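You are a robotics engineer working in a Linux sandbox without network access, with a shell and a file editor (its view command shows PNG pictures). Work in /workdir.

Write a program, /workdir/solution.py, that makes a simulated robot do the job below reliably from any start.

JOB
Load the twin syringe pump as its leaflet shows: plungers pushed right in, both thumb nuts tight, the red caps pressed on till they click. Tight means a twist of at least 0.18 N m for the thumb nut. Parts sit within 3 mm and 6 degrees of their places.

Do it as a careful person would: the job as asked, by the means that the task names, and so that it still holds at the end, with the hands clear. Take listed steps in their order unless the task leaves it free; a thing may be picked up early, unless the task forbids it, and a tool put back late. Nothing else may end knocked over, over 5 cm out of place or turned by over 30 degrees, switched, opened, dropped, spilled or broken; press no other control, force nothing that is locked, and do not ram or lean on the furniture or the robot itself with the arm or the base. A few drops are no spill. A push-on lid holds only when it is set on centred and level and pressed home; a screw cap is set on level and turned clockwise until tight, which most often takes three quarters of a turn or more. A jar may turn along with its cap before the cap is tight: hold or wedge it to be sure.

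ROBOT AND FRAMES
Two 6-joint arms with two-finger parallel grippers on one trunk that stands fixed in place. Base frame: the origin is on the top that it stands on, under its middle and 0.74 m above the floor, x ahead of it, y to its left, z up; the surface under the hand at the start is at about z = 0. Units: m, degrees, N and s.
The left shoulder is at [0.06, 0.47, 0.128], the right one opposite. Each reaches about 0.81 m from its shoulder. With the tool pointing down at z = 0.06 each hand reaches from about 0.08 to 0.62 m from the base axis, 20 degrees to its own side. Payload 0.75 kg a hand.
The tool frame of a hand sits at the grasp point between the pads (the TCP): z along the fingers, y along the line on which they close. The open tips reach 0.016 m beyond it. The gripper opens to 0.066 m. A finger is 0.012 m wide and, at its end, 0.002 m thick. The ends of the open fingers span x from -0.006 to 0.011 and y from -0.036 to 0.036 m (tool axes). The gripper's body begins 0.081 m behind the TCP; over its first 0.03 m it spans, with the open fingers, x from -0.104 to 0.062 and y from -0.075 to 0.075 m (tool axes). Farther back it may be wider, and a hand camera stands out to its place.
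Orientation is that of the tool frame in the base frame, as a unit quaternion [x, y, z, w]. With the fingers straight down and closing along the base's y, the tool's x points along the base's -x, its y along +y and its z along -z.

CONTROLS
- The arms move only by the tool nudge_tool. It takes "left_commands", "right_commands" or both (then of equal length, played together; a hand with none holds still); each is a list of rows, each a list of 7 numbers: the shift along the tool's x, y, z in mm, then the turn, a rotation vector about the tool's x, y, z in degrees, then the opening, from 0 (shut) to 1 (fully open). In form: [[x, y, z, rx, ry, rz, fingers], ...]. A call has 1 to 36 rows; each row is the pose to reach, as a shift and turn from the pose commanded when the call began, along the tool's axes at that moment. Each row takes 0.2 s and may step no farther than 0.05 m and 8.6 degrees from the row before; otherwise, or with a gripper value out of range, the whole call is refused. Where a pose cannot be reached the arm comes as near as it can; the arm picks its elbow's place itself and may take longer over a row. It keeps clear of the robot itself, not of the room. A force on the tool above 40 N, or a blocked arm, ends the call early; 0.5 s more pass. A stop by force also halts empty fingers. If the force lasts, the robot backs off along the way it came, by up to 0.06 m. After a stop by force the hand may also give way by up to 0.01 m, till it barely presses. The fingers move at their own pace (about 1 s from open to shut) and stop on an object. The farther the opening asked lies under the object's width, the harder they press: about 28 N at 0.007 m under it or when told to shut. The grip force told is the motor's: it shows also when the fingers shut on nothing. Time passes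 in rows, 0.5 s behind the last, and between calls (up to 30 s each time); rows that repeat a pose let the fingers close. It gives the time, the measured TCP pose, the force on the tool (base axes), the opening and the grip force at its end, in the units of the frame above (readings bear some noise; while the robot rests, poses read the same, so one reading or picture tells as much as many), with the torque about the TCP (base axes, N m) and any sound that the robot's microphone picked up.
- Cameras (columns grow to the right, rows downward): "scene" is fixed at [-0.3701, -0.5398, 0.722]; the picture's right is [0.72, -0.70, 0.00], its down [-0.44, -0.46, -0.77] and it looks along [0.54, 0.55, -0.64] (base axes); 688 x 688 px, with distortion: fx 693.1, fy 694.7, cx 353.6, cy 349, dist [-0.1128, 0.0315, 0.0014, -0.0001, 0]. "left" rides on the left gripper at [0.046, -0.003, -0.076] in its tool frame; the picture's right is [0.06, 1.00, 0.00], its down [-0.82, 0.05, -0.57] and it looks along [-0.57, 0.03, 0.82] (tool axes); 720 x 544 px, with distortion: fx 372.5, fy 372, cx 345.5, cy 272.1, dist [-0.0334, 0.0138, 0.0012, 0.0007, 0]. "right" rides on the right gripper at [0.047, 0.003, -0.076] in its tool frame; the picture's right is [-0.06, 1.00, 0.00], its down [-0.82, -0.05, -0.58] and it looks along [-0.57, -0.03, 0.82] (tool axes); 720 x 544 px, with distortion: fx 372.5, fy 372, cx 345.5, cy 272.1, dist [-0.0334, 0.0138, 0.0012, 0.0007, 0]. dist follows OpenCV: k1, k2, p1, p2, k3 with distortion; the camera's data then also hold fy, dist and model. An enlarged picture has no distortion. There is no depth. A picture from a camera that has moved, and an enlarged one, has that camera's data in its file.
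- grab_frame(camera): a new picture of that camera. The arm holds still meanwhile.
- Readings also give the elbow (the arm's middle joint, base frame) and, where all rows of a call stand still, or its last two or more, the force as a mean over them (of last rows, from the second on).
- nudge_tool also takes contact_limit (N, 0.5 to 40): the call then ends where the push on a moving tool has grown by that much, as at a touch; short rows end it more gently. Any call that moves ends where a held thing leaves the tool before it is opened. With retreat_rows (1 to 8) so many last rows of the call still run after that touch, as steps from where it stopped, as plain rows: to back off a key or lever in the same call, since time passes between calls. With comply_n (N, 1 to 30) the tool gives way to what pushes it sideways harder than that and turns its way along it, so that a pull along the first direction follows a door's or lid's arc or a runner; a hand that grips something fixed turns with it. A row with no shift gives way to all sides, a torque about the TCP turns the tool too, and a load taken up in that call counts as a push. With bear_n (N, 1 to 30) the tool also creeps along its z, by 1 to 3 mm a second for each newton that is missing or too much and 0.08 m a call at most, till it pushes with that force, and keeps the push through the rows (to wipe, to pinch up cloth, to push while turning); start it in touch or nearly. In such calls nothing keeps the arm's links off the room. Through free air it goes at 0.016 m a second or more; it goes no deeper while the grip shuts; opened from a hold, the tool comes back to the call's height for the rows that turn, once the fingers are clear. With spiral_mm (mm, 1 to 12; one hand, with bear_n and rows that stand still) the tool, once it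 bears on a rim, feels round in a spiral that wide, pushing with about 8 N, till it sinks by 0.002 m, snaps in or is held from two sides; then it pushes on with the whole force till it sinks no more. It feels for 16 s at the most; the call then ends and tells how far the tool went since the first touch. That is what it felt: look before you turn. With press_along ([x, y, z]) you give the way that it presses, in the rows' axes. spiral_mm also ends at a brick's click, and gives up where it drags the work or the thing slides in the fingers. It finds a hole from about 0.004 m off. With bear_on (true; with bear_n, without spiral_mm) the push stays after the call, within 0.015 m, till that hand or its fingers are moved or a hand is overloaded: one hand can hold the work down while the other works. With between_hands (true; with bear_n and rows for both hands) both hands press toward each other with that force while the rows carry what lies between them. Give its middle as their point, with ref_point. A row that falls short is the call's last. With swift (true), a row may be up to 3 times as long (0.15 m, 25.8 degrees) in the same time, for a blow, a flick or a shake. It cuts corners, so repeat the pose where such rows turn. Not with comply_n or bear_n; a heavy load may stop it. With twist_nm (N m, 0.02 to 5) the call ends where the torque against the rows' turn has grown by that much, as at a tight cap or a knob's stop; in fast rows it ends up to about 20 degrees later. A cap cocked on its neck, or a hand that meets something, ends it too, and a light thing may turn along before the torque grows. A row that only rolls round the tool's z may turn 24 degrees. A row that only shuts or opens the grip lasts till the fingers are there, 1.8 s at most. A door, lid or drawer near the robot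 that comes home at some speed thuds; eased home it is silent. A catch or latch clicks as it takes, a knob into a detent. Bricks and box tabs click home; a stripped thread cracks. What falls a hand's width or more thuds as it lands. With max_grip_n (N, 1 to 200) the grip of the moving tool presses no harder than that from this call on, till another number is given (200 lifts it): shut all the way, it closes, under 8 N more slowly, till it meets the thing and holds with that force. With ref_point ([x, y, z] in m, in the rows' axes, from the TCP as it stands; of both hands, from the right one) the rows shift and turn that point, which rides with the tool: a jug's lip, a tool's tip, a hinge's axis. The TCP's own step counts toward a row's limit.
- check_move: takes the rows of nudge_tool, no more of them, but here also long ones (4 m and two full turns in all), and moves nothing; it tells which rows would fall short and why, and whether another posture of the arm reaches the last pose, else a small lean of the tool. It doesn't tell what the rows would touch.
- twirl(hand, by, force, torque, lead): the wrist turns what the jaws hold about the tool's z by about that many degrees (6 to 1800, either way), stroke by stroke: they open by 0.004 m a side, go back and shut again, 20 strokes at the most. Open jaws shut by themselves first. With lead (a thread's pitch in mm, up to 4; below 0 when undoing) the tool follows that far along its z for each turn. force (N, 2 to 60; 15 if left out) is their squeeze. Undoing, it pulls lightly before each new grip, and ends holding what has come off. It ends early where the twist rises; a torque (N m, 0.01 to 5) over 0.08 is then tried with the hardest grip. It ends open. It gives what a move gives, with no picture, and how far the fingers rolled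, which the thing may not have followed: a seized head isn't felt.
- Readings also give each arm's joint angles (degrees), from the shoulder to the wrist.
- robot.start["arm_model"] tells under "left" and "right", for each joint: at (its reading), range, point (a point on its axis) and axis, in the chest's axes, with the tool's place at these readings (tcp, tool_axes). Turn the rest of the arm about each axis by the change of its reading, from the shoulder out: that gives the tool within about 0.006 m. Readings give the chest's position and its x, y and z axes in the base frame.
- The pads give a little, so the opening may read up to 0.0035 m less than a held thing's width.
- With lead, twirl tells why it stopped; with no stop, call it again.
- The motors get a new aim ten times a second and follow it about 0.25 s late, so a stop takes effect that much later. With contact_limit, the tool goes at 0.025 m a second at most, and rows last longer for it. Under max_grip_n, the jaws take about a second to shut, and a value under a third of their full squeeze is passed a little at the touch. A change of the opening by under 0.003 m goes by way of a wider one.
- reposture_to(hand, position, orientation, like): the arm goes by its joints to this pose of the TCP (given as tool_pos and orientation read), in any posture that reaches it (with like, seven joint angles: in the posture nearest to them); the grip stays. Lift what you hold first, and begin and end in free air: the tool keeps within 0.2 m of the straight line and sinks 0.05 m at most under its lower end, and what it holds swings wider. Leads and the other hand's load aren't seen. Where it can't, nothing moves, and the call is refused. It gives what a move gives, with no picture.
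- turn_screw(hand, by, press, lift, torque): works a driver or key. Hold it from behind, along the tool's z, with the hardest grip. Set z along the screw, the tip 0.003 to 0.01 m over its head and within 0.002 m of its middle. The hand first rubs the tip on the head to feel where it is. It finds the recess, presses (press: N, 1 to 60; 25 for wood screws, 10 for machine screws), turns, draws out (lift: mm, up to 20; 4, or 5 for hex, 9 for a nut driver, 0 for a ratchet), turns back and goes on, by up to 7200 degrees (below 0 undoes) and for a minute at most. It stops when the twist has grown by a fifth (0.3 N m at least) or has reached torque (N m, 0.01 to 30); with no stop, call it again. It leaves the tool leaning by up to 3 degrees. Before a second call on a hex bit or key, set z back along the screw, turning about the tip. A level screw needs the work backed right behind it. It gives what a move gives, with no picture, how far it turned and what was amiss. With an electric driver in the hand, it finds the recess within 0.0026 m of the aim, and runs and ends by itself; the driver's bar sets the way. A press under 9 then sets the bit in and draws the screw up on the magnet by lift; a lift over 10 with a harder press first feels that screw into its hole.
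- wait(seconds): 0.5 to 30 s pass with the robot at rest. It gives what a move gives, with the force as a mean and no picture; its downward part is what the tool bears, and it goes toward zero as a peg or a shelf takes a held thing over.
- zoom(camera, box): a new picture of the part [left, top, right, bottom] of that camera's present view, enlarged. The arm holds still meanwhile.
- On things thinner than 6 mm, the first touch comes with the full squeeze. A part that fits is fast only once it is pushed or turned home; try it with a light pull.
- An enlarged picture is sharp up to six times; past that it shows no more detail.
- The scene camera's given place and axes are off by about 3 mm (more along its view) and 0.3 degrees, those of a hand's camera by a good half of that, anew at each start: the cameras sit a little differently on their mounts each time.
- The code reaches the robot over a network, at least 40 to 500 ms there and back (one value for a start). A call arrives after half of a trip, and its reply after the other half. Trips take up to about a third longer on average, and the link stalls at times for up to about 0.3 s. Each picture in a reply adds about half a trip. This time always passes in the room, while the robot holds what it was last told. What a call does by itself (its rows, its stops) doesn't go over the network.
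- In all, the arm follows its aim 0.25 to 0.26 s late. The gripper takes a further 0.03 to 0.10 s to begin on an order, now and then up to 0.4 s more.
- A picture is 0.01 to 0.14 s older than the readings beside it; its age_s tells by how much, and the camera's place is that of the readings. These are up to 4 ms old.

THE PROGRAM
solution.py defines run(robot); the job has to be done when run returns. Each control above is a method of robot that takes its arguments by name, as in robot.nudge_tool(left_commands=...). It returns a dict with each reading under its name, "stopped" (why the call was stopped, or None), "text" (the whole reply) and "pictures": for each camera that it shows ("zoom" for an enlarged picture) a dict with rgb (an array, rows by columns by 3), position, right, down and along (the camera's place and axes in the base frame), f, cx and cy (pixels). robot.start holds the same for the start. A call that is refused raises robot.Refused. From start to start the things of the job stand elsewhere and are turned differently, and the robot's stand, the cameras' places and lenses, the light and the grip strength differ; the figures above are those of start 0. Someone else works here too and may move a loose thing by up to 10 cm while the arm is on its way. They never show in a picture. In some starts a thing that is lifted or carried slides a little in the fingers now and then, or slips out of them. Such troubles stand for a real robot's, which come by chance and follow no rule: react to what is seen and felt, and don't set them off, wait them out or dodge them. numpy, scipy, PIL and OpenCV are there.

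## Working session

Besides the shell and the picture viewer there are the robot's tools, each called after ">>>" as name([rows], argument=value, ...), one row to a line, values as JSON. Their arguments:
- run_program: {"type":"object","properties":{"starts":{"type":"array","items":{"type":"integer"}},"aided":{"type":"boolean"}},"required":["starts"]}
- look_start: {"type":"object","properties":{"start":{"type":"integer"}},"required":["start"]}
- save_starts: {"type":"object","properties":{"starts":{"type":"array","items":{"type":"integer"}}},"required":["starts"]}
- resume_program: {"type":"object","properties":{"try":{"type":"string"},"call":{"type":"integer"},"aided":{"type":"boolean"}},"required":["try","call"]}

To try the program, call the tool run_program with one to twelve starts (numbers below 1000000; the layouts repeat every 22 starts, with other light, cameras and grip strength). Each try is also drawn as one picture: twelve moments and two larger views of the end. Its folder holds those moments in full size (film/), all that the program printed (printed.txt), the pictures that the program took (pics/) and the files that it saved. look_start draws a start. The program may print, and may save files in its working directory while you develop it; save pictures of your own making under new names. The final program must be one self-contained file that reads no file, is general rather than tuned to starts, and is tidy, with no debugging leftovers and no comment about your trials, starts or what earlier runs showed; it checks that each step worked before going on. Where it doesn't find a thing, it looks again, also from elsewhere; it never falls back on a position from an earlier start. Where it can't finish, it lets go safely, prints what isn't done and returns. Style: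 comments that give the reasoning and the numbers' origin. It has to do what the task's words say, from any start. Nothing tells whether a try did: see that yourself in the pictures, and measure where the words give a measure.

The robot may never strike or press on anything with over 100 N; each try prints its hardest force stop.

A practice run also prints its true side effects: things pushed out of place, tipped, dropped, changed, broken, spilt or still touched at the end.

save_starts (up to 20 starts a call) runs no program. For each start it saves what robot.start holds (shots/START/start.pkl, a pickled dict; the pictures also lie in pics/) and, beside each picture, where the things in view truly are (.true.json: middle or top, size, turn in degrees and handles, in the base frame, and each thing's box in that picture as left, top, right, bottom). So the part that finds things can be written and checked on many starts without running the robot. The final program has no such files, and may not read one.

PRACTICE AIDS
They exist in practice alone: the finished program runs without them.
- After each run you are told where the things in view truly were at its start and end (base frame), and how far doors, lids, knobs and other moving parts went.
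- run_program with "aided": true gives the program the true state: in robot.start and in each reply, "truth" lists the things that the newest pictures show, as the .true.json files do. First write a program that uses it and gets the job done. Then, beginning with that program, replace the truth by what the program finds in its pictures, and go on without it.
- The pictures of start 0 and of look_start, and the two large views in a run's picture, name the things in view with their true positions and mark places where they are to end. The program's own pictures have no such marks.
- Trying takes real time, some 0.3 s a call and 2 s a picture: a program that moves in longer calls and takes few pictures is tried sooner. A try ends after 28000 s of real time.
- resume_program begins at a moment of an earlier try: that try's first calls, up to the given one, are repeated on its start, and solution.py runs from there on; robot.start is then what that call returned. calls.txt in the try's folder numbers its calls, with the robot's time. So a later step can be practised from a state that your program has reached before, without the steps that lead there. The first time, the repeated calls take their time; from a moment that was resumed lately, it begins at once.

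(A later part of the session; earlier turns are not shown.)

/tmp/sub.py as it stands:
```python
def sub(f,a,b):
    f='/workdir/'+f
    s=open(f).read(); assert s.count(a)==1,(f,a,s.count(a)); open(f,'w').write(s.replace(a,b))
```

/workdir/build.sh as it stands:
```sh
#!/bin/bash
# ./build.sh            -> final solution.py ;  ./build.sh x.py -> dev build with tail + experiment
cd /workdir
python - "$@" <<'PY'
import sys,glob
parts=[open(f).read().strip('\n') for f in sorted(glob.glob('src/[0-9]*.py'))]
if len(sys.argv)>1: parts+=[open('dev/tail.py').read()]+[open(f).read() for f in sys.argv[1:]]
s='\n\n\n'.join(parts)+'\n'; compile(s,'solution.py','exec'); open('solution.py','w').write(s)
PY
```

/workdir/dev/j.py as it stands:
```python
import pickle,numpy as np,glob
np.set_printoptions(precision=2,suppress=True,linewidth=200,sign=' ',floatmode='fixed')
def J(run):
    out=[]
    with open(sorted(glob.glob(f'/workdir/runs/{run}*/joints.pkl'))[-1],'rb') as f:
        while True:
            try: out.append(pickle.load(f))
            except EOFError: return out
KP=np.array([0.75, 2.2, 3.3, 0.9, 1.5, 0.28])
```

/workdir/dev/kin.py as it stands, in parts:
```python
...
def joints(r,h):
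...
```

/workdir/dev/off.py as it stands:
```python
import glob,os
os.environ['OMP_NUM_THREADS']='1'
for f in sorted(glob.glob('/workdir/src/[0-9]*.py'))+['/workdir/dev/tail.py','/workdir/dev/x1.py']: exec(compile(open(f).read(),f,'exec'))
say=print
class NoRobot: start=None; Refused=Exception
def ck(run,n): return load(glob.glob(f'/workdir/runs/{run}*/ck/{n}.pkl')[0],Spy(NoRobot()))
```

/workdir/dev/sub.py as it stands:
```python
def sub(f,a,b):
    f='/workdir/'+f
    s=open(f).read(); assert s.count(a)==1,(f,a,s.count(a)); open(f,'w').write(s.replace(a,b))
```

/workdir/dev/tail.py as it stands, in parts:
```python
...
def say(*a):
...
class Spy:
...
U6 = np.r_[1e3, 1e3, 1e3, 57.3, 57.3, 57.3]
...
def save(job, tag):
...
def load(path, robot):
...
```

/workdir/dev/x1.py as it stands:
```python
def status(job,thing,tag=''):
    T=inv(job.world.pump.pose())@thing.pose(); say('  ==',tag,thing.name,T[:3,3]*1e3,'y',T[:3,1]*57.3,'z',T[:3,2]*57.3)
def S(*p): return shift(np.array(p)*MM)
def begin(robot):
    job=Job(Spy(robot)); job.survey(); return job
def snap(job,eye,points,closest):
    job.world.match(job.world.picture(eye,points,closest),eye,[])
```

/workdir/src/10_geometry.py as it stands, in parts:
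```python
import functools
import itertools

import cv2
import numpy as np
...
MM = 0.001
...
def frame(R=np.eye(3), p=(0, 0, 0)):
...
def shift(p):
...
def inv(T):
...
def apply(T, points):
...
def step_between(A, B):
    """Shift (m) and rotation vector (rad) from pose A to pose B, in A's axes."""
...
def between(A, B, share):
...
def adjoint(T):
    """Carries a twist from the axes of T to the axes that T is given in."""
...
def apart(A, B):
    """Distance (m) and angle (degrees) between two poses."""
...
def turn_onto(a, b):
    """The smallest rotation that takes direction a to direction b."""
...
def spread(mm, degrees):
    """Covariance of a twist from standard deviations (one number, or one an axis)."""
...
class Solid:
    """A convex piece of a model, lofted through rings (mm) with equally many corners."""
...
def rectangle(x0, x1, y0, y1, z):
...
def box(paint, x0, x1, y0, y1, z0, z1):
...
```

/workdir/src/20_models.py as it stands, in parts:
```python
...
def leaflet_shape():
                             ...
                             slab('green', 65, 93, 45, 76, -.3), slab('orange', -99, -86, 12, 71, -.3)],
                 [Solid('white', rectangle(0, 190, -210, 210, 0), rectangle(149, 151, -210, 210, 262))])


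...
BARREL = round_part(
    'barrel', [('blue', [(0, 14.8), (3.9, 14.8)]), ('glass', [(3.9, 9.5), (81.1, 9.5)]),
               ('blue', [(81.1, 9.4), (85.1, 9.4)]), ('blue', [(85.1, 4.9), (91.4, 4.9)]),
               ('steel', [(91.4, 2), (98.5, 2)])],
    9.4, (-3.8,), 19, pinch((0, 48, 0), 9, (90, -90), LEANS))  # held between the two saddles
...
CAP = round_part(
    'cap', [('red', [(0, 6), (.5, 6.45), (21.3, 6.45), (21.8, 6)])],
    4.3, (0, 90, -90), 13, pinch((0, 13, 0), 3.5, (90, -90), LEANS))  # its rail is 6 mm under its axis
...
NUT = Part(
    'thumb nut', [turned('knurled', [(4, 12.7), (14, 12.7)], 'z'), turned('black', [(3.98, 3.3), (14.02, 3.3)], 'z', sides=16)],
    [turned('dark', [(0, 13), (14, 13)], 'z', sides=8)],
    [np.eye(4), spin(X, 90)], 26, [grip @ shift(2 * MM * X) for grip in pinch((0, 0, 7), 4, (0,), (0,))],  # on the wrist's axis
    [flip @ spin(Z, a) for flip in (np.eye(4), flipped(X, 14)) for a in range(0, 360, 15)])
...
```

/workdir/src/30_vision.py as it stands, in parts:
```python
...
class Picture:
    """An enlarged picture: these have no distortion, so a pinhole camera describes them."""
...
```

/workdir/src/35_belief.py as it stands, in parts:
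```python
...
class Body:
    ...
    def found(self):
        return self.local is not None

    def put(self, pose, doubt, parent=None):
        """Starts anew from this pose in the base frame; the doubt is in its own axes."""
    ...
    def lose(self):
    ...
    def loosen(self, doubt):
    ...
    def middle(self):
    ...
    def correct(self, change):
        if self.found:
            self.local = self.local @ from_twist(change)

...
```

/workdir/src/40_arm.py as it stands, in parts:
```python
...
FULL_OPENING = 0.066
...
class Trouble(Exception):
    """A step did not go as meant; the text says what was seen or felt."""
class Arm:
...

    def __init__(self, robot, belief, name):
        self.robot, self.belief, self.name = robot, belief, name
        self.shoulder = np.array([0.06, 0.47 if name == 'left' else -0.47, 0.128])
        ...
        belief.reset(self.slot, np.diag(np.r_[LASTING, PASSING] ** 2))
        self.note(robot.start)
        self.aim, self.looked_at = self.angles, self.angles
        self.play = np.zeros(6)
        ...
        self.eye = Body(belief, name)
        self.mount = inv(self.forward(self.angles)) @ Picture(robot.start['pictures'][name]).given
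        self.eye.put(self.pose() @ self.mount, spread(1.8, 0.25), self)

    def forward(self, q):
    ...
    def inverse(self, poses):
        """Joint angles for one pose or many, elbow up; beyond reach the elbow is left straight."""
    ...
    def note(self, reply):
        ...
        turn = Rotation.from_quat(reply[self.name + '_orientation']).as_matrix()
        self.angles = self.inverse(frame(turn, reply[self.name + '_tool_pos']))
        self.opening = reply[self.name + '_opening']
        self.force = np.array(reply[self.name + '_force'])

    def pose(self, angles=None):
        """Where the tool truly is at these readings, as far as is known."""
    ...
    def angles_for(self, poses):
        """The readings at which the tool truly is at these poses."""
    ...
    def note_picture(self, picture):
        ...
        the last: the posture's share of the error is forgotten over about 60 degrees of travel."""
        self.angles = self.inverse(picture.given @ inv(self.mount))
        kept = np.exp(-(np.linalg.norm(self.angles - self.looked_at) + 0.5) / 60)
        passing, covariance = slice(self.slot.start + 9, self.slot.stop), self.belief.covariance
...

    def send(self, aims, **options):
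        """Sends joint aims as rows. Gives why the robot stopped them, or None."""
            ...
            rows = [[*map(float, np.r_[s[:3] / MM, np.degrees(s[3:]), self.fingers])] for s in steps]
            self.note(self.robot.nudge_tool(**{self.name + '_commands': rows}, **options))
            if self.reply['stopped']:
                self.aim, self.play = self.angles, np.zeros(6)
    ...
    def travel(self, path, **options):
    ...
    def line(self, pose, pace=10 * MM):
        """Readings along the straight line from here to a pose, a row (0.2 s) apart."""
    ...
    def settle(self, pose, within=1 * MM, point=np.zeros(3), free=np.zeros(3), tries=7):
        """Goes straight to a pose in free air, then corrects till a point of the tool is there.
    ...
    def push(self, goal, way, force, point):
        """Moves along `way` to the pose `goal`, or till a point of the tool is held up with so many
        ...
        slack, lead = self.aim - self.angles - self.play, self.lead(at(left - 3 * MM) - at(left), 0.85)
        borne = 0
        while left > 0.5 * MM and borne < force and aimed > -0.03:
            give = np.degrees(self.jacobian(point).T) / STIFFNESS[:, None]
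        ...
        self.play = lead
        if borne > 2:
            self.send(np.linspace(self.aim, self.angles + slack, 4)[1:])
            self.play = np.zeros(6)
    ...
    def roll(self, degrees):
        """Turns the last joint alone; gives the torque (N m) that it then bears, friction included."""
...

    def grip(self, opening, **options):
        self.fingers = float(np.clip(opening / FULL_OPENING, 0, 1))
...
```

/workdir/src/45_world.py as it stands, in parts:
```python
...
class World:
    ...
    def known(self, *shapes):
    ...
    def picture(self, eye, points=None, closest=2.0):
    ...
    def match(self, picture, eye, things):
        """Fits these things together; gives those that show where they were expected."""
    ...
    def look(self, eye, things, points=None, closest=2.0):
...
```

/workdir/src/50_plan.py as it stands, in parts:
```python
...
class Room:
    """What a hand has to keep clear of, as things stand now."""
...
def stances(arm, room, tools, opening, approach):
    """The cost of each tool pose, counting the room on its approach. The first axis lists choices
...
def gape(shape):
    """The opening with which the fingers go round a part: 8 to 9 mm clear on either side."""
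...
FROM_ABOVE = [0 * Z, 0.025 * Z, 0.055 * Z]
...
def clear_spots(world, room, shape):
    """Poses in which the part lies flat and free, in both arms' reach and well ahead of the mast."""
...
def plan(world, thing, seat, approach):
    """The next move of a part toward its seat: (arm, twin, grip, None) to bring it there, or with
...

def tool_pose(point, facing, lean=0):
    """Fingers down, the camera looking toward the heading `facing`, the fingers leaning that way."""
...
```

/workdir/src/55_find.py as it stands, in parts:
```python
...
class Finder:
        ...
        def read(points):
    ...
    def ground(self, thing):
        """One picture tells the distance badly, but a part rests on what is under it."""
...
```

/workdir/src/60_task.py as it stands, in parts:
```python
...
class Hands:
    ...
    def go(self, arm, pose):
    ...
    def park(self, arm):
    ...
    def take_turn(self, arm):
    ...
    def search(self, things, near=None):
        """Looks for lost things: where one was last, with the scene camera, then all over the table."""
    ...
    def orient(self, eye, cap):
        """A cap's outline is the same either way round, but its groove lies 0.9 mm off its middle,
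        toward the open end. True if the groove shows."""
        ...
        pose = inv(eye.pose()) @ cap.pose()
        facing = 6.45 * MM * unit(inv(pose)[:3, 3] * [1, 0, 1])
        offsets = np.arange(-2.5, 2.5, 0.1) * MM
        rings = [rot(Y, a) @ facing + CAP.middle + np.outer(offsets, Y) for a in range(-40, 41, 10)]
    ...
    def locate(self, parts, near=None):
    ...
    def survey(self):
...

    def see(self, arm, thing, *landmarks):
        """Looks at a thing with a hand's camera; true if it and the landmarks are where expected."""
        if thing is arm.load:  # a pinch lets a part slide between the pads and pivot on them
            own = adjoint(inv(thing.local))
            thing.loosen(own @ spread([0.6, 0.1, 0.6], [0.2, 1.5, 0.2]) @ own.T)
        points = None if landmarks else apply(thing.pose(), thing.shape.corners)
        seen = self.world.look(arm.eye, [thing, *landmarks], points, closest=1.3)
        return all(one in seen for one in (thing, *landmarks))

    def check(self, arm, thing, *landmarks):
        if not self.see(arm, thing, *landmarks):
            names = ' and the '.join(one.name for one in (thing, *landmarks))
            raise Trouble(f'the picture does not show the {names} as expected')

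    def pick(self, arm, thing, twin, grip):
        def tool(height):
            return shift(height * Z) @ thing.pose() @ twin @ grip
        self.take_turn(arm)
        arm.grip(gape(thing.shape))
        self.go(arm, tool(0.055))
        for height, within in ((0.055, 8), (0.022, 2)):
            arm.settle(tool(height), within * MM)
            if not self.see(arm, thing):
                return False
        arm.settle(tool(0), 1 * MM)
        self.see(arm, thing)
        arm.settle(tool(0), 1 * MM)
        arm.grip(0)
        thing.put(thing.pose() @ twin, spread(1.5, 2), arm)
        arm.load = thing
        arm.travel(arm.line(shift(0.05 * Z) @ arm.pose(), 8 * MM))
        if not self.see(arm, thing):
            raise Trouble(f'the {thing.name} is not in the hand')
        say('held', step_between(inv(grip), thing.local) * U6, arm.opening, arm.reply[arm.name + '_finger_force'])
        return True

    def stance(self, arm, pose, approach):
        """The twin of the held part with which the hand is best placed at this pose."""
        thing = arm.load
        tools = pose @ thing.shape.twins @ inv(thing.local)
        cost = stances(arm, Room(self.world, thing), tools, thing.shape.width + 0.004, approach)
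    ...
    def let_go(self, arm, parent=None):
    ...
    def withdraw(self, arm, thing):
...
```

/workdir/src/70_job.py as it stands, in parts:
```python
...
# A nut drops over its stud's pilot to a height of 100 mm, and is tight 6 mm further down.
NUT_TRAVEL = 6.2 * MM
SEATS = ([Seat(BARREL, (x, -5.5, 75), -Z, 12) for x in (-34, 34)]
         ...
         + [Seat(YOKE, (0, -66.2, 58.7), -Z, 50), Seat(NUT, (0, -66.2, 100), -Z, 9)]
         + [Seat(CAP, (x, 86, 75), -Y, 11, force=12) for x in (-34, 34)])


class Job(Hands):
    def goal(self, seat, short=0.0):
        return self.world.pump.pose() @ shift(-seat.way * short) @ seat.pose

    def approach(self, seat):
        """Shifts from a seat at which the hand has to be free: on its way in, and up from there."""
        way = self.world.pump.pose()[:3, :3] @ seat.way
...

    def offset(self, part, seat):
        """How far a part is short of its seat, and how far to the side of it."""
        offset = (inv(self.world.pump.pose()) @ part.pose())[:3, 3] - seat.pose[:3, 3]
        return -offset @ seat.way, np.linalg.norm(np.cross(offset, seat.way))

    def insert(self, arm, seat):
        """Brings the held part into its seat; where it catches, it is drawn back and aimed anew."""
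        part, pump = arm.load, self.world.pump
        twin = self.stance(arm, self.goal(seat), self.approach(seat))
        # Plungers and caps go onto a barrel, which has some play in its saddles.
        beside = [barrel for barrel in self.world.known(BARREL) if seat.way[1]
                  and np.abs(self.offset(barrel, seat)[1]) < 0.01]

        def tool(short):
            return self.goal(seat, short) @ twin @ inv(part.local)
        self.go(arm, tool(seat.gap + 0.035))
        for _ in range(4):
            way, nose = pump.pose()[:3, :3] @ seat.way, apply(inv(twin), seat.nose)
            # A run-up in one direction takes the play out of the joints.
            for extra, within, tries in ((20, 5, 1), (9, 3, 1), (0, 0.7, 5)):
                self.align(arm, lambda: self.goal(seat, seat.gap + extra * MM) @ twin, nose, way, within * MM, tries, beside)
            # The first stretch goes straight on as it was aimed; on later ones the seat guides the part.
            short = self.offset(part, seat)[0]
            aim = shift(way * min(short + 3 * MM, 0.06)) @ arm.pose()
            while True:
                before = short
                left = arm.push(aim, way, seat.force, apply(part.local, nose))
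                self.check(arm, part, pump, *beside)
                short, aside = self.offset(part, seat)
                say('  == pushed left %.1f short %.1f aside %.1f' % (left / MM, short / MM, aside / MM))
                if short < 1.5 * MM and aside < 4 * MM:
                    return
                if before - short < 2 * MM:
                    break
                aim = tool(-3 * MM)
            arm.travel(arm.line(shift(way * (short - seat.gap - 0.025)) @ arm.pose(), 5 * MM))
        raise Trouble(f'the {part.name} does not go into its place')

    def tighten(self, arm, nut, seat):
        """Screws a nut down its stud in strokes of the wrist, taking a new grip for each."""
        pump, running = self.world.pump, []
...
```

```bash
cd /workdir && python - <<'E'
exec(open('/workdir/dev/sub.py').read())
sub('src/40_arm.py','''        self.force = np.array(reply[self.name + '_force'])
''','''        self.force = np.array(reply[self.name + '_force'])
        self.sounds += [line[6:] for line in reply['text'].splitlines() if line.startswith('heard:')]
''')
sub('src/40_arm.py','''        self.note(robot.start)
''','''        self.sounds = []
        self.note(robot.start)
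''')
E
cat > dev/x3.py <<'E'
def run(robot):
    job=load('/workdir/runs/031_start0/ck/915.pkl',Spy(robot)); w=job.world; arm=w.left; cap=arm.load; seat=SEATS[8]
    for a in w.arms: a.sounds=[]
    save(job,'start'); way=-w.pump.pose()[:3,1]
    def rep(t): say(t,arm.pose()[:3,3]*1e3,'lag',arm.aim-arm.angles,'F',arm.force,arm.sounds)
    def creep(d,n,stop):
        arm.sounds=[]
        for k in range(n):
            dq=arm.angles_for(shift(way*d)@arm.pose())-arm.angles
            arm.send(np.linspace(arm.aim,arm.aim+dq,4)[1:]); rep('creep')
            if any(stop in s for s in arm.sounds): break
    creep(.002,16,'snap')
    for k in range(2): arm.send([arm.aim]*3); rep('wait')
    arm.grip(.023); rep('open'); arm.send([arm.aim]*3); rep('wait')
    arm.send(np.linspace(arm.aim,arm.aim+arm.angles_for(shift(-way*.001)@arm.pose())-arm.angles,4)[1:]); rep('back')
    arm.grip(0); rep('shut'); arm.send([arm.aim]*3); rep('wait')
    creep(-.0015,14,'pop')
    creep(.002,16,'snap')
    creep(.002,3,'pop')
    arm.grip(.023); rep('open'); arm.send([arm.aim]*3); rep('wait')
    job.let_go(arm,w.pump); job.withdraw(arm,cap); job.check(arm,cap,w.pump); status(job,cap); rep('end')
E
./build.sh dev/x1.py dev/x3.py
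```

```text
(no output)
```

>>> resume_program(try="031_start0", call=915)

```text
start 0: the program ran to its end; ended at 1375 s after 25 calls; force stops 0; side effects: none; picture: runs/032_start0/film.png
truly, at the start (base frame, m): syringe pump middle [0.18, 0.12, 0.056], turned -90.0 degrees; syringe barrel middle [0.08, -0.114, 0.029], turned -95.0 degrees; plunger middle [0.185, -0.116, 0.029], turned -94.0 degrees; syringe barrel middle [0.13, -0.113, 0.029], turned -93.0 degrees; plunger middle [0.235, -0.116, 0.029], turned -78.0 degrees; clamp bar middle [-0.011, -0.247, 0.005], turned -135.0 degrees; pusher yoke middle [0.332, -0.216, 0.017], turned 94.0 degrees; tip cap middle [0.08, -0.225, 0.029], turned 0.0 degrees; thumb nut middle [0.161, -0.234, 0.017], turned -99.0 degrees; tip cap middle [0.125, -0.225, 0.029], turned 0.0 degrees; thumb nut middle [0.256, -0.271, 0.017], turned 79.0 degrees; green collection tube middle [0.399, -0.552, 0.043], turned -90.0 degrees; red collection tube middle [0.355, -0.552, 0.043], turned -90.0 degrees; vacuum gauge middle [0.449, -0.552, 0.03], turned -90.0 degrees; blue collection tube middle [0.311, -0.552, 0.043], turned -90.0 degrees; extraction cartridge middle [0.399, -0.6, 0.043], turned -90.0 degrees
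truly, at the end (base frame, m): syringe pump middle [0.179, 0.115, 0.056], turned -91.0 degrees; syringe barrel middle [0.146, 0.159, 0.082], turned -90.0 degrees; plunger middle [0.145, 0.128, 0.081], turned -91.0 degrees; syringe barrel middle [0.214, 0.16, 0.082], turned -101.0 degrees; plunger middle [0.213, 0.129, 0.081], turned 180.0 degrees; clamp bar middle [0.179, 0.127, 0.096], turned -91.0 degrees; pusher yoke middle [0.178, 0.057, 0.083], turned -90.0 degrees; tip cap middle [0.08, -0.225, 0.029], turned 0.0 degrees; thumb nut middle [0.179, 0.127, 0.107], turned -168.0 degrees; tip cap middle [0.146, 0.212, 0.082], turned -1.0 degrees; thumb nut middle [0.178, 0.049, 0.108], turned 43.0 degrees; blue collection tube middle [0.311, -0.552, 0.043], turned -90.0 degrees; red collection tube middle [0.355, -0.552, 0.043], turned -90.0 degrees; extraction cartridge middle [0.313, -0.599, 0.043], turned -90.0 degrees; extraction cartridge middle [0.355, -0.598, 0.043], turned -90.0 degrees; yellow collection tube middle [0.267, -0.552, 0.043], turned -90.0 degrees
```

```bash
cd /workdir && cat runs/032*/log.txt | cut -c1-130 | head -90; tail -3 runs/032*/printed.txt
```

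```text
[915] CHECKPOINT start
[916] creep [147.5 230.8  95.9] lag [-1.  -0.3 -0.7  0.2  0.1 -2. ] F [-1.   5.  -0.9] []
[917] creep [147.1 229.8  95.4] lag [-1.  -0.1 -0.9  0.   0.2 -1.6] F [ 0.1  4.8 -1.1] []
[918] creep [147.8 228.1  94.2] lag [-1.2 -0.3 -1.   0.5  0.3 -2.3] F [-0.7  6.2 -1.5] []
[919] creep [147.7 226.6  94.3] lag [-1.2 -0.2 -1.   0.1  0.3 -1.9] F [-0.1  6.5 -2.4] []
[920] creep [147.2 225.   93.8] lag [-1.1 -0.2 -1.1 -0.1  0.3 -1.5] F [-2.1  7.4 -0.1] []
[921] creep [147.3 223.9  94.2] lag [-1.3  0.1 -1.1 -0.2 -0.  -1.5] F [ 0.2 10.   1.2] []
[922] creep [147.7 222.6  94. ] lag [-1.3  0.2 -1.2 -0.6  0.  -1.4] F [ 0.2 14.3  6.7] []
[923] SOUND heard: snap
[923] creep [147.3 218.2  94.9] lag [-0.8  0.  -1.  -0.2  0.6 -1.2] F [-2.6  7.   1.3] [' snap']
[924] wait [146.9 217.4  95. ] lag [-0.6 -0.1 -1.  -0.   0.7 -1.2] F [-1.7  6.4 -0.2] [' snap']
[925] wait [147.  217.4  95. ] lag [-0.7 -0.1 -1.  -0.   0.7 -1.3] F [-2.6  5.5 -0.1] [' snap']
[926] open [146.9 216.6  95.5] lag [-0.7 -0.2 -0.9  0.5  0.7 -1.7] F [-1.5  2.4  1.2] [' snap']
[927] wait [147.  216.5  95.7] lag [-0.7 -0.2 -0.9  0.5  0.6 -1.6] F [-3.2  2.8  0.7] [' snap']
[928] back [146.9 216.4  95.7] lag [-0.4 -0.4 -0.7  0.2  1.  -1.3] F [ 0.7 -2.6 -1.5] [' snap']
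[929] shut [147.  216.3  95.6] lag [-0.3 -0.4 -0.8  0.1  1.1 -1.4] F [ 3.2 -0.5  1.3] [' snap']
[930] wait [147.  216.3  95.6] lag [-0.3 -0.4 -0.8  0.1  1.1 -1.4] F [ 2.6 -0.7  1.3] [' snap']
[931] SOUND heard: pop
[931] creep [146.8 216.9  96.4] lag [-0.2 -0.4 -0.6  0.3  1.  -1.6] F [ 0.7 -6.  -0.3] [' pop']
[932] SOUND heard: snap
[932] creep [147.2 216.5  95.9] lag [-0.4 -0.2 -0.8 -0.2  1.  -1.3] F [ 0.9 -0.2 -0.4] [' snap']
[933] creep [147.3 216.5  95.8] lag [-0.8  0.2 -1.1 -0.2  0.6 -1.4] F [-1.3 15.2  7.1] []
[934] creep [147.2 216.5  95.7] lag [-1.3  0.6 -1.3  0.1  0.1 -2. ] F [-3.6 19.5  7.6] []
[935] creep [147.2 216.4  95.6] lag [-1.6  0.9 -1.4 -0.3 -0.2 -1.7] F [-3.5 28.8 12.3] []
[936] open [146.5 213.2  93.9] lag [-0.7  0.  -1.2 -0.   0.7 -1.6] F [-0.8  5.8 -0.2] []
[937] wait [146.6 213.   94.1] lag [-0.7  0.  -1.2 -0.1  0.7 -1.6] F [-0.9  5.6 -0.2] []
[940] look left pump 0.82/202 board 0.83/21 cap 0.84/46 cam [-0.  -0.3 -0.3 -0.1  0.1 -0. ] 0.2s
[940]   ==  cap [-34.1  83.3  73.4] y [ 0.2 57.3 -1. ] z [-0.1  1.  57.3]
[940] end [143.7 211.4 140.9] lag [ 0.  -0.5 -1.2 -0.2  0.6 -1.5] F [-0.4 -1.6 -5.7] []
```

```bash
cd /workdir; cat > /tmp/a.py <<'E'
exec(open('dev/off.py').read()); exec(open('dev/j.py').read())
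job=ck('031',915); w=job.world
for run in ('031','030'):
  R=J(run); D={'left':[],'right':[]}
  for a,b in zip(R,R[1:]):
    if a['arm']==b['arm'] and np.abs(a['q']-b['q0']).max()>0:
        arm=getattr(w,a['arm']); s=step_between(arm.forward(a['q']),arm.forward(b['q0']))*U6; D[a['arm']].append(s)
        if run=='031': print(b['call'],a['arm'],len(a['aims']),s,b['q0']-a['q'])
  for k,v in D.items():
    if v: print(run,k,np.mean(v,0),np.std(v,0))
E
python /tmp/a.py
```

```text
877 right 7 [-0.96  0.26 -0.41  0.17  0.01 -0.03] [ 0.17  0.16 -0.23 -0.15  0.07  0.17]
883 left 4 [-0.79 -0.06  0.32 -0.08  0.19  0.07] [-0.06  0.42 -0.92  0.26  0.67 -0.19]
887 left 5 [-0.45 -0.41  0.63  0.14  0.18  0.11] [-0.01  0.40 -0.81 -0.07  0.60  0.11]
891 left 5 [-0.51 -0.12  0.51  0.01  0.13  0.10] [-0.03  0.30 -0.62  0.12  0.44 -0.04]
894 left 8 [-0.38 -0.13  0.30 -0.02  0.15  0.11] [-0.04  0.27 -0.58  0.14  0.44 -0.04]
898 left 2 [-0.69 -0.03  0.28 -0.12  0.15  0.18] [-0.52  0.06 -0.14  0.63 -0.30 -0.78]
900 left 2 [-0.97 -0.11  0.54 -0.03  0.19  0.09] [-0.50  0.20 -0.23  0.69 -0.21 -0.91]
908 left 5 [-0.45 -0.15  0.34 -0.01  0.12  0.15] [-0.29  0.11 -0.11  0.38 -0.13 -0.41]
916 left 5 [-0.44 -0.20  0.24 -0.06  0.24  0.17] [-0.44  0.07 -0.16  0.81 -0.14 -0.90]
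926 left 3 [-0.73 -0.04  0.37 -0.02  0.16  0.08] [-0.33  0.15 -0.20  0.61 -0.09 -0.74]
031 left [-0.60 -0.14  0.39 -0.02  0.17  0.12] [ 0.19  0.11  0.13  0.07  0.04  0.04]
031 right [-0.96  0.26 -0.41  0.17  0.01 -0.03] [ 0.00  0.00  0.00  0.00  0.00  0.00]
030 right [-0.64  0.01 -0.03  0.20  0.14 -0.06] [ 0.31  0.44  0.26  0.09  0.12  0.06]
```

```bash
cd /workdir && python - <<'E'
exec(open('/workdir/dev/sub.py').read())
sub('src/40_arm.py','''        self.angles = self.inverse(picture.given @ inv(self.mount))
''','''        # The camera's pose is given more finely than the tool's; where it sits is averaged over pictures.
        self.pictures += 1
        self.mount = between(self.mount, inv(self.read) @ picture.given, 1 / self.pictures)
        self.angles = self.inverse(picture.given @ inv(self.mount))
''')
sub('src/40_arm.py','''        self.angles = self.inverse(frame(turn, reply[self.name + '_tool_pos']))
''','''        self.read = frame(turn, reply[self.name + '_tool_pos'])
        self.angles = self.inverse(self.read)
''')
sub('src/40_arm.py','''        self.mount = inv(self.forward(self.angles)) @ Picture(robot.start['pictures'][name]).given
''','''        self.mount, self.pictures = inv(self.read) @ Picture(robot.start['pictures'][name]).given, 0
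''')
sub('src/40_arm.py','''        self.sounds += [line[6:] for line in reply['text'].splitlines() if line.startswith('heard:')]
''','''        for line in reply['text'].splitlines():
            if line.startswith('heard:'):
                self.sounds += re.findall('snap|pop', line)
''')
sub('src/10_geometry.py','import itertools\n','import itertools\nimport re\n')
sub('src/40_arm.py','''        borne = 0
        while left > 0.5 * MM and borne < force and aimed > -0.03:''','''        borne, heard = 0, len(self.sounds)
        while left > 0.5 * MM and borne < force and aimed > -0.03 and 'snap' not in self.sounds[heard:]:''')
sub('src/40_arm.py','''        if borne > 2:
''','''        if borne > 2 and 'snap' not in self.sounds[heard:]:  # a pull of 1 N would undo a snap
''')
sub('src/20_models.py','[(0, 6), (.5, 6.45), (21.3, 6.45), (21.8, 6)]','[(0, 6), (.5, 6.52), (21.5, 6.52), (22, 6)]')
sub('src/60_task.py','lies 0.9 mm off its middle','lies 2 mm off its middle')
sub('src/60_task.py','facing = 6.45 * MM','facing = 6.5 * MM')
sub('src/60_task.py','np.arange(-2.5, 2.5, 0.1)','np.arange(-3.5, 3.5, 0.1)')
E
grep -h "heard" runs/*/replies.txt | sort | uniq -c; python - <<'E'
import pickle
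d=pickle.load(open('/workdir/shots/0/start.pkl','rb')); print(d.keys()); print(d['text'][-600:]); print({k:v for k,v in d['pictures']['left'].items() if k!='rgb'})
E
```

```text
      2 heard: pop
      3 heard: snap
dict_keys(['stopped', 'text', 'time_s', 'left_tool_pos', 'left_orientation', 'left_force', 'left_ft_torque', 'left_opening', 'left_finger_force', 'left_joint angles', 'left_elbow', 'right_tool_pos', 'right_orientation', 'right_force', 'right_ft_torque', 'right_opening', 'right_finger_force', 'right_joint angles', 'right_elbow', 'chest position', 'chest axes', 'pictures', 'arm_model'])
-0.1, -0.6, 0.5]
left_ft_torque: [-0.03, 0.0, 0.01]
left_opening: 0.0661
left_finger_force: 0.1
left_joint angles: [-0.3, -3.3, 0.0, 86.2, 0.0, 98.3, -0.4]
left_elbow: [0.1018, 0.4696, 0.4298]
right_tool_pos: [0.3916, -0.3806, 0.2753]
right_orientation: [-0.002, 1.0, -0.004, -0.009]
right_force: [0.0, 0.1, 0.5]
right_ft_torque: [-0.03, 0.04, 0.0]
right_opening: 0.0661
right_finger_force: 0.0
right_joint angles: [15.1, -1.8, 0.0, 83.1, -0.1, 99.8, 14.9]
right_elbow: [0.109, -0.4572, 0.4293]
chest position: [-0.0, 0.0, 0.128]
chest axes: [[1.0, 0.0004, 0.0], [-0.0004, 1.0, 0.0], [0.0, 0.0, 1.0]]
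{'position': array([0.3502, 0.469 , 0.3457]), 'right': array([-0.0601,  0.9982,  0.0024]), 'down': array([0.8258, 0.0484, 0.5619]), 'along': array([ 0.5607,  0.0358, -0.8272]), 'f': 372.5, 'cx': 345.5, 'cy': 272.1, 'fy': 372.0, 'dist': array([-0.0334,  0.0138,  0.0012,  0.0007,  0.    ]), 'model': 'radial', 'age_s': 0.019}
```

```bash
cd /workdir && python - <<'E'
exec(open('/workdir/dev/sub.py').read())
p='src/60_task.py'; s=open(p).read()
a=s.index('    def see(self')
s=s[:a]+'''    def see(self, arm, thing, *landmarks):
        """Looks at a thing with a hand's camera; true if it and the landmarks are where expected."""
        points = None if landmarks else apply(thing.pose(), thing.shape.corners)
        # A pinch lets a part slide between the pads and pivot on them: mostly a little, at times far.
        for slide in (1, 6) if thing is arm.load else (0,):
            own = adjoint(inv(thing.local))
            thing.loosen(own @ spread([1, 0.1, 1], [0.2, 2, 0.2]) @ own.T * slide ** 2)
            seen = self.world.look(arm.eye, [thing, *landmarks], points, closest=1.3)
            if thing in seen:
                break
        return all(one in seen for one in (thing, *landmarks))

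    def check(self, arm, thing, *landmarks):
        if not self.see(arm, thing, *landmarks):
            names = ' and the '.join(one.name for one in (thing, *landmarks))
            raise Trouble(f'the picture does not show the {names} as expected')

    def pick(self, arm, part, twin, grip):
        def tool(height):
            return shift(height * Z) @ part.pose() @ twin @ grip
        self.take_turn(arm)
        arm.grip(gape(part.shape))
        self.go(arm, tool(0.055))
        for height, within in ((0.055, 8), (0.022, 2), (0, 1)):
            arm.settle(tool(height), within * MM)
            self.check(arm, part)
        arm.settle(tool(0), 1 * MM)
        arm.grip(0)
        part.put(part.pose() @ twin, spread(1.5, 2), arm)
        arm.load = part
        if not arm.holding():
            raise Trouble(f'the fingers have not closed on the {part.name}')

    def lift(self, arm):
        arm.travel(arm.line(shift(0.05 * Z) @ arm.pose(), 8 * MM))
        self.check(arm, arm.load)
        say('held', arm.load.local[:3, 3] * 1e3, arm.opening, arm.reply[arm.name + '_finger_force'])

    def stance(self, arm, pose, approach):
        """The twin of the held part with which the hand is best placed at this pose."""
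        part = arm.load
        tools = pose @ part.shape.twins @ inv(part.local)
        cost = stances(arm, Room(self.world, part), tools, part.shape.width + 0.004, approach)
        if not np.isfinite(cost.min()):
            raise Trouble(f'the {part.name} sits in the hand so that it cannot go to its place')
        return part.shape.twins[cost.argmin()]

    def let_go(self, arm):
        part, arm.load = arm.load, None
        part.put(part.pose(), spread(1.5, 2))
        arm.grip(part.shape.width + 0.01)

    def withdraw(self, arm):
        arm.travel(arm.line(shift(0.045 * Z) @ arm.pose(), 8 * MM))

    def lay_down(self, arm, spot):
        """Lowers the held part onto a spot till something bears it."""
        part = arm.load
        self.go(arm, shift(0.045 * Z) @ spot @ inv(part.local))
        self.see(arm, part, self.world.board)
        for height in (0.028, 0.014):
            arm.travel(arm.line(shift(height * Z) @ spot @ inv(part.local)))
        arm.push(shift(-0.008 * Z) @ spot @ inv(part.local), -Z, 5, apply(part.local, part.shape.middle))
        self.let_go(arm)
        self.withdraw(arm)

    def fetch(self, part, seat, approach):
        """Gets a part into a hand that can bring it to its seat, by way of the table if need be."""
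        for _ in range(4):
            arm, twin, grip, spot = plan(self.world, part, seat, approach)
            self.pick(arm, part, twin, grip)
            if spot is None:
                return arm
            self.lift(arm)
            self.lay_down(arm, spot @ self.stance(arm, spot, FROM_ABOVE))
            self.check(arm, part)
        raise Trouble(f'the {part.name} does not come to lie as a hand needs it')

    def free(self, arm):
        """Empties a hand after some trouble, and takes it up and away."""
        part = arm.load
        if part and arm.holding():
            self.lay_down(arm, set_aside(self.world, arm))
        elif part:
            self.let_go(arm)
        elif arm.opening < arm.fingers * FULL_OPENING - 0.01 or arm.fingers == 0:
            arm.grip(arm.opening + 0.012)
        if arm.pose()[2, 3] < 0.15:
            self.withdraw(arm)

    def recover(self, part):
        """Finds out how things stand after some trouble with a part."""
        world = self.world
        for arm in world.arms:
            self.free(arm)
        near = part.middle() if part.found else None
        for arm in world.arms:
            self.park(arm)
        picture = world.picture(world.scene, box('mat', -50, 480, -500, 450, 0, 60).corners)
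        for landmark in set(world.landmarks) - set(world.match(picture, world.scene, world.landmarks)):
            landmark.lose()
            self.search([landmark])
        self.locate([part], near)
'''
open(p,'w').write(s)
sub('src/40_arm.py','''    def grip(self, opening, **options):''','''    def holding(self):
        """Whether the fingers stand as wide as the load; their pads give by up to 3.5 mm."""
        return -0.006 < self.opening - self.load.shape.width < 0.004

    def grip(self, opening, **options):''')
sub('src/40_arm.py','''    def __init__(self, robot, belief, name):
        self.robot, self.belief''','''    found = True

    def __init__(self, robot, belief, name):
        self.robot, self.belief''')
sub('src/40_arm.py','''            self.note(self.robot.nudge_tool(**{self.name + '_commands': rows}, **options))
''','''            try:
                self.note(self.robot.nudge_tool(**{self.name + '_commands': rows}))
            except self.robot.Refused as refusal:
                raise Trouble(f'the {self.name} arm refused a move: {refusal}') from None
''')
s=open('src/40_arm.py').read().replace(', **options','')
open('src/40_arm.py','w').write(s)
sub('src/35_belief.py','return self.local is not None','return self.local is not None and (self.parent is None or self.parent.found)')
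sub('src/35_belief.py','''        if self.found:
            self.local''','''        if self.local is not None:
            self.local''')
sub('src/20_models.py',"[Solid('white', rectangle(0, 190, -210, 210, 0), rectangle(149, 151, -210, 210, 262))]","[Solid('white', rectangle(-12, 200, -222, 222, 0), rectangle(140, 160, -222, 222, 270))]")
sub('src/50_plan.py','''def tool_pose(''','''def set_aside(world, arm):
    """The nearest free spot on which a hand can lay its part down, just as it holds it."""
    part, room = arm.load, Room(world, arm.load)
    spots = (clear_spots(world, room, part.shape)[:, None] @ part.shape.twins).reshape(-1, 4, 4)
    cost = stances(arm, room, spots @ inv(part.local), part.shape.width + 0.01, FROM_ABOVE)
    if not np.isfinite(cost.min()):
        raise Trouble(f'there is nowhere to lay the {part.name} down')
    return spots[(cost + np.linalg.norm(spots[:, :3, 3] - part.middle(), axis=1) / 0.2).argmin()]


def tool_pose(''')
p='src/70_job.py'; s=open(p).read()
a=s.index('    def offset(self')
s=s[:a]+'''    def offset(self, part, seat):
        """How far a part's middle is short of its place, and how far to the side of it."""
        offset = apply(inv(self.goal(seat)), part.middle()) - part.shape.middle
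        return -offset @ seat.way, np.linalg.norm(np.cross(offset, seat.way))

    def engaged(self, part, seat):
        """Whether a part is on its way into a seat, so that it can only go in or out along it."""
        short, aside = self.offset(part, seat)
        return -0.01 < short < seat.gap - 3 * MM and aside < 5 * MM

    def aim(self, arm, seat, twin, landmarks):
        """Brings the held part to the mouth of its seat, by looks and moves."""
        part, nose = arm.load, apply(inv(twin), seat.nose)
        way = self.goal(seat)[:3, :3] @ seat.way
        # A run-up in one direction takes the play out of the joints.
        for extra, within in [(20, 5), (9, 3)] + [(0, 0.7)] * 5:
            def goal():
                return self.goal(seat, seat.gap + extra * MM) @ twin @ inv(part.local)
            arm.settle(goal(), within * MM, apply(part.local, nose), way)
            self.check(arm, part, *landmarks)
            miss = arm.miss(goal(), apply(part.local, nose), way)
            say('align', miss / MM, step_between(goal(), arm.pose())[3:] * 57.3)
            if not extra and np.linalg.norm(miss) < 0.9 * MM and apart(goal(), arm.pose())[1] < 1.5:
                return

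    def drive(self, arm, seat, twin, landmarks):
        """Pushes the held part on into its seat, while that gains ground. True if it is home."""
        part, way = arm.load, self.goal(seat)[:3, :3] @ seat.way
        short = self.offset(part, seat)[0]
        # The first stretch goes straight on as it was aimed; after that the seat guides the part.
        goal = shift(way * min(short + 4 * MM, 0.06)) @ arm.pose()
        while True:
            before, arm.sounds = short, []
            left = arm.push(goal, way, seat.force, apply(part.local @ inv(twin), seat.nose))
            if arm.sounds[-1:] == ['snap']:
                return True
            self.check(arm, part, *landmarks)
            short, aside = self.offset(part, seat)
            say('  == pushed left %.1f short %.1f aside %.1f' % (left / MM, short / MM, aside / MM))
            if short < 1.5 * MM and aside < 4 * MM and seat.shape is not CAP:
                return True
            if before - short < 2 * MM:
                return False
            goal = self.goal(seat, -4 * MM) @ twin @ inv(part.local)

    def insert(self, arm, seat):
        """Brings the held part into its seat; where it catches, it is drawn back and aimed anew."""
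        part, way = arm.load, self.goal(seat)[:3, :3] @ seat.way
        # Plungers and caps go onto a barrel, which has some play in its saddles.
        landmarks = [self.world.pump] + [barrel for barrel in self.world.known(BARREL)
                                         if seat.way[1] and self.offset(barrel, seat)[1] < 0.01]
        if not self.engaged(part, seat):
            self.lift(arm)
        twin = self.stance(arm, self.goal(seat), self.approach(seat))
        if not self.engaged(part, seat):
            self.go(arm, self.goal(seat, seat.gap + 0.035) @ twin @ inv(part.local))
        for _ in range(4):
            home = False
            try:
                if not self.engaged(part, seat):
                    self.aim(arm, seat, twin, landmarks)
                home = self.drive(arm, seat, twin, landmarks)
                if home:
                    return
            finally:
                if not home and arm.holding():
                    back = seat.gap + 0.03 - self.offset(part, seat)[0]
                    arm.travel(arm.line(shift(-way * back) @ arm.pose(), 5 * MM))
        raise Trouble(f'the {part.name} does not go into its place')

    def tighten(self, arm, nut, seat):
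        """Screws a nut down its stud in strokes of the wrist, taking a new grip for each."""
        running = []
        for _ in range(14):
            arm.roll(-158 - arm.angles[5])
            running += [arm.roll(4), arm.roll(4)]
            nut.loosen(spread([0.1, 0.1, 1], 0.1))
            self.check(arm, nut, self.world.pump)
            height, tool = self.offset(nut, seat)[0], arm.pose()
            say('stroke', height * 1e3, self.offset(nut, seat)[1] * 1e3)
            upright = frame(turn_onto(tool[:3, 2], -Z) @ tool[:3, :3], self.goal(seat, height + 0.02)[:3, 3])
            arm.settle(upright, 0.8 * MM, 0.012 * Z, Z)
            arm.grip(0)
            twists, tight = [0, 0], False
            while arm.angles[5] < 150 and not tight:
                step = np.clip((0.29 - twists[-1]) / 0.008, 4, 40 if height > -3.7 * MM else 18)
                twists.append(arm.roll(min(step, 156 - arm.angles[5])) - np.mean(running))
                tight = min(twists[-2:]) > 0.28 or (np.array(twists) > 0.22).sum() > 10
            say(np.mean(running), np.round(twists, 2).tolist())
            arm.grip(nut.shape.width + 0.01)
            if tight:
                return
        raise Trouble('the thumb nut does not get tight')

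    def install(self, part, seat):
        pump = self.world.pump
        arm = self.fetch(part, self.goal(seat), self.approach(seat))
        self.insert(arm, seat)
        self.let_go(arm)
        part.put(part.pose(), spread(1.5, 2), pump)
        if seat.shape is NUT:
            self.tighten(arm, part, seat)
        self.withdraw(arm)
        self.check(arm, part, pump)
        short, aside = self.offset(part, seat)
        say('  == released', part.name, short * 1e3, aside * 1e3, arm.sounds)
        short += NUT_TRAVEL * (seat.shape is NUT)
        if seat.shape is CAP and arm.sounds[-1:] != ['snap']:
            raise Trouble('the cap has popped off its catch again')
        if short > 2.2 * MM or aside > 3 * MM:
            raise Trouble(f'the {part.name} is {np.hypot(short, aside) / MM:.0f} mm off its place')

    def fill(self, seat):
        """Gets some part of the right kind into a seat, trying anew after each trouble."""
        spare = [part for part in self.world.known(seat.shape) if part not in self.done]
        spare.sort(key=lambda part: np.linalg.norm(part.middle() - self.goal(seat)[:3, 3]))
        for _ in range(8):
            part = spare[0]
            try:
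                self.install(part, seat)
                self.done.append(part)
                return
            except Trouble as trouble:
                print(f'trying again: {trouble}')
                say('TROUBLE', trouble)
            self.recover(part)
            if not self.engaged(part, seat):
                part.put(part.pose(), spread(1.5, 2))
                spare.reverse()
        raise Trouble(f'the {seat.shape.name} is not in its place after eight tries')

    def work(self):
        self.survey()
        for seat in SEATS:
            self.fill(seat)

    def finish(self):
        for arm in self.world.arms:
            self.free(arm)
            self.park(arm)


def run(robot):
    job = Job(robot)
    try:
        job.work()
    except Trouble as trouble:
        print(f'giving up: {trouble}')
    job.finish()
    for seat in SEATS[len(job.done):]:
        print(f'not done: {seat.shape.name}')
'''
s=s.replace('''class Job(Hands):
''','''class Job(Hands):
    def __init__(self, robot):
        super().__init__(robot)
        self.done = []

''').replace('NUT_TRAVEL = 6.2 * MM','NUT_TRAVEL = 5.8 * MM').replace("Seat(CAP, (x, 86, 75), -Y, 11, force=12)","Seat(CAP, (x, 86, 75), -Y, 11, force=7)")
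open(p,'w').write(s)
E
cat > dev/x3.py <<'E'
_run=run; _fill=Job.fill; _survey=Job.survey
def fill_(s,seat):
    save(s,'seat %d %s'%(SEATS.index(seat),seat.shape.name)); t=time.process_time(); _fill(s,seat); say('CPU',time.process_time()-t)
Job.fill=fill_
def run(robot):
    try: _run(Spy(robot))
    except Exception:
        import traceback; say('CRASH',traceback.format_exc()); raise
    say('END')
E
cat > dev/r.py <<'E'
import sys,glob,re
for d in sorted(glob.glob('/workdir/runs/%s*'%sys.argv[1])):
    L=open(d+'/log.txt').read().split('\n'); out=[]
    for l in L:
        if 'CHECKPOINT' in l: out.append('\n  '+re.sub('CHECKPOINT seat ','',l))
        elif '== released' in l: w=l.split(); k=[i for i,x in enumerate(w) if re.match(r'-?\d+\.\d',x)]; out.append('ok(%.1f,%.1f)'%(float(w[k[0]]),float(w[k[1]])))
        elif '== pushed' in l: w=l.split(); out.append('p%s/%s'%(w[-3],w[-1]))
        elif ' held ' in l: out.append('H')
        elif 'stroke' in l: out.append('s')
        elif 'SOUND' in l: out.append('<%s>'%l.split('heard:')[-1].strip())
        elif 'TROUBLE' in l or 'STOPPED' in l or 'CRASH' in l or 'END' in l: out.append(l[:150])
    print(d.split('/')[-1],' '.join(out))
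    p=open(d+'/printed.txt').read().strip()
    if p: print('   PRINTED',p[-500:].replace('\n',' | '))
E
./build.sh dev/x1.py dev/x3.py
```

```text
(no output)
```

>>> run_program(starts=[1,2])

```text
start 1: the program ran to its end; ended at 501 s after 213 calls; force stops 0; side effects: none; picture: runs/033_start1/film.png
truly, at the start (base frame, m): syringe pump middle [0.18, 0.12, 0.056], turned -90.0 degrees; syringe barrel middle [0.08, -0.114, 0.029], turned -96.0 degrees; plunger middle [0.185, -0.117, 0.029], turned -102.0 degrees; syringe barrel middle [0.13, -0.114, 0.029], turned -94.0 degrees; plunger middle [0.235, -0.117, 0.029], turned -87.0 degrees; clamp bar middle [0.065, -0.335, 0.015], turned 134.0 degrees; pusher yoke middle [0.221, -0.421, 0.017], turned 69.0 degrees; tip cap middle [0.08, -0.225, 0.029], turned 0.0 degrees; thumb nut middle [0.168, -0.226, 0.017], turned -76.0 degrees; tip cap middle [0.125, -0.225, 0.029], turned 0.0 degrees; thumb nut middle [0.326, -0.27, 0.007], turned 10.0 degrees; green collection tube middle [0.399, -0.552, 0.043], turned -90.0 degrees; red collection tube middle [0.355, -0.552, 0.043], turned -90.0 degrees; vacuum gauge middle [0.449, -0.552, 0.03], turned -90.0 degrees; extraction cartridge middle [0.399, -0.6, 0.043], turned -90.0 degrees; blue collection tube middle [0.311, -0.552, 0.043], turned -90.0 degrees
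truly, at the end (base frame, m): syringe pump middle [0.18, 0.12, 0.056], turned -90.0 degrees; syringe barrel middle [0.214, 0.163, 0.082], turned -177.0 degrees; plunger middle [0.185, -0.116, 0.029], turned -147.0 degrees; syringe barrel middle [0.146, 0.164, 0.082], turned -179.0 degrees; plunger middle [0.235, -0.116, 0.029], turned -79.0 degrees; clamp bar middle [0.174, -0.022, 0.005], turned 83.0 degrees; pusher yoke middle [0.221, -0.421, 0.017], turned 69.0 degrees; tip cap middle [0.08, -0.225, 0.029], turned 0.0 degrees; thumb nut middle [0.168, -0.226, 0.017], turned -76.0 degrees; tip cap middle [0.125, -0.225, 0.029], turned 0.0 degrees; thumb nut middle [0.326, -0.27, 0.007], turned 10.0 degrees; blue collection tube middle [0.311, -0.552, 0.043], turned -90.0 degrees; red collection tube middle [0.355, -0.552, 0.043], turned -90.0 degrees; extraction cartridge middle [0.313, -0.599, 0.043], turned -90.0 degrees; yellow collection tube middle [0.267, -0.552, 0.043], turned -90.0 degrees; extraction cartridge middle [0.355, -0.598, 0.043], turned -90.0 degrees
trying again: the clamp bar sits in the hand so that it cannot go to its place
trying again: the right arm was stopped on its way: stopped in row 15 (right hand): the held thing left the tool; the commanded pose is now the measured one
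trying again: no hand can take the clamp bar as it lies
trying again: no hand can take the clamp bar as it lies
trying again: no hand can take the clamp bar as it lies
trying again: no hand can take the clamp bar as it lies
trying again: no hand can take the clamp bar as it lies
trying again: no hand can take the clamp bar as it lies
giving up: the clamp bar is not in its place after eight tries
not done: clamp bar
not done: thumb nut
not done: plunger
not done: plunger
not done: yoke
not done: thumb nut
not done: cap
not done: cap

start 2: the program ran to its end; ended at 2090 s after 1499 calls; force stops 0; side effects: none; picture: runs/033_start2/film.png
truly, at the start (base frame, m): syringe pump middle [0.18, 0.12, 0.056], turned -90.0 degrees; syringe barrel middle [0.112, -0.102, 0.029], turned -97.0 degrees; plunger middle [0.217, -0.108, 0.029], turned -101.0 degrees; syringe barrel middle [0.162, -0.104, 0.029], turned -95.0 degrees; plunger middle [0.267, -0.11, 0.029], turned -79.0 degrees; clamp bar middle [0.012, -0.29, 0.005], turned -138.0 degrees; pusher yoke middle [0.345, -0.249, 0.017], turned 30.0 degrees; tip cap middle [0.108, -0.213, 0.029], turned -2.0 degrees; thumb nut middle [0.213, -0.217, 0.017], turned 88.0 degrees; tip cap middle [0.153, -0.215, 0.029], turned -2.0 degrees; thumb nut middle [0.314, -0.159, 0.007], turned -81.0 degrees; parts board middle [0.189, -0.196, 0.013], turned -92.0 degrees; yellow collection tube middle [0.267, -0.552, 0.043], turned -90.0 degrees; blue collection tube middle [0.311, -0.552, 0.043], turned -90.0 degrees; red collection tube middle [0.355, -0.552, 0.043], turned -90.0 degrees
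truly, at the end (base frame, m): syringe pump middle [0.18, 0.12, 0.056], turned -90.0 degrees; syringe barrel middle [0.214, 0.164, 0.082], turned -87.0 degrees; plunger middle [0.146, 0.133, 0.081], turned -179.0 degrees; syringe barrel middle [0.146, 0.164, 0.082], turned -99.0 degrees; plunger middle [0.214, 0.133, 0.081], turned -179.0 degrees; clamp bar middle [0.18, 0.132, 0.096], turned -90.0 degrees; pusher yoke middle [0.18, 0.062, 0.083], turned -90.0 degrees; tip cap middle [0.214, 0.217, 0.082], turned -1.0 degrees; thumb nut middle [0.18, 0.054, 0.108], turned -180.0 degrees; tip cap middle [0.146, 0.216, 0.082], turned 0.0 degrees; thumb nut middle [0.18, 0.132, 0.107], turned 138.0 degrees; blue collection tube middle [0.311, -0.552, 0.043], turned -90.0 degrees; red collection tube middle [0.355, -0.552, 0.043], turned -90.0 degrees; yellow collection tube middle [0.267, -0.552, 0.043], turned -90.0 degrees; extraction cartridge middle [0.313, -0.599, 0.043], turned -90.0 degrees; extraction cartridge middle [0.355, -0.598, 0.043], turned -90.0 degrees
trying again: the yoke does not go into its place
trying again: the yoke does not go into its place
```

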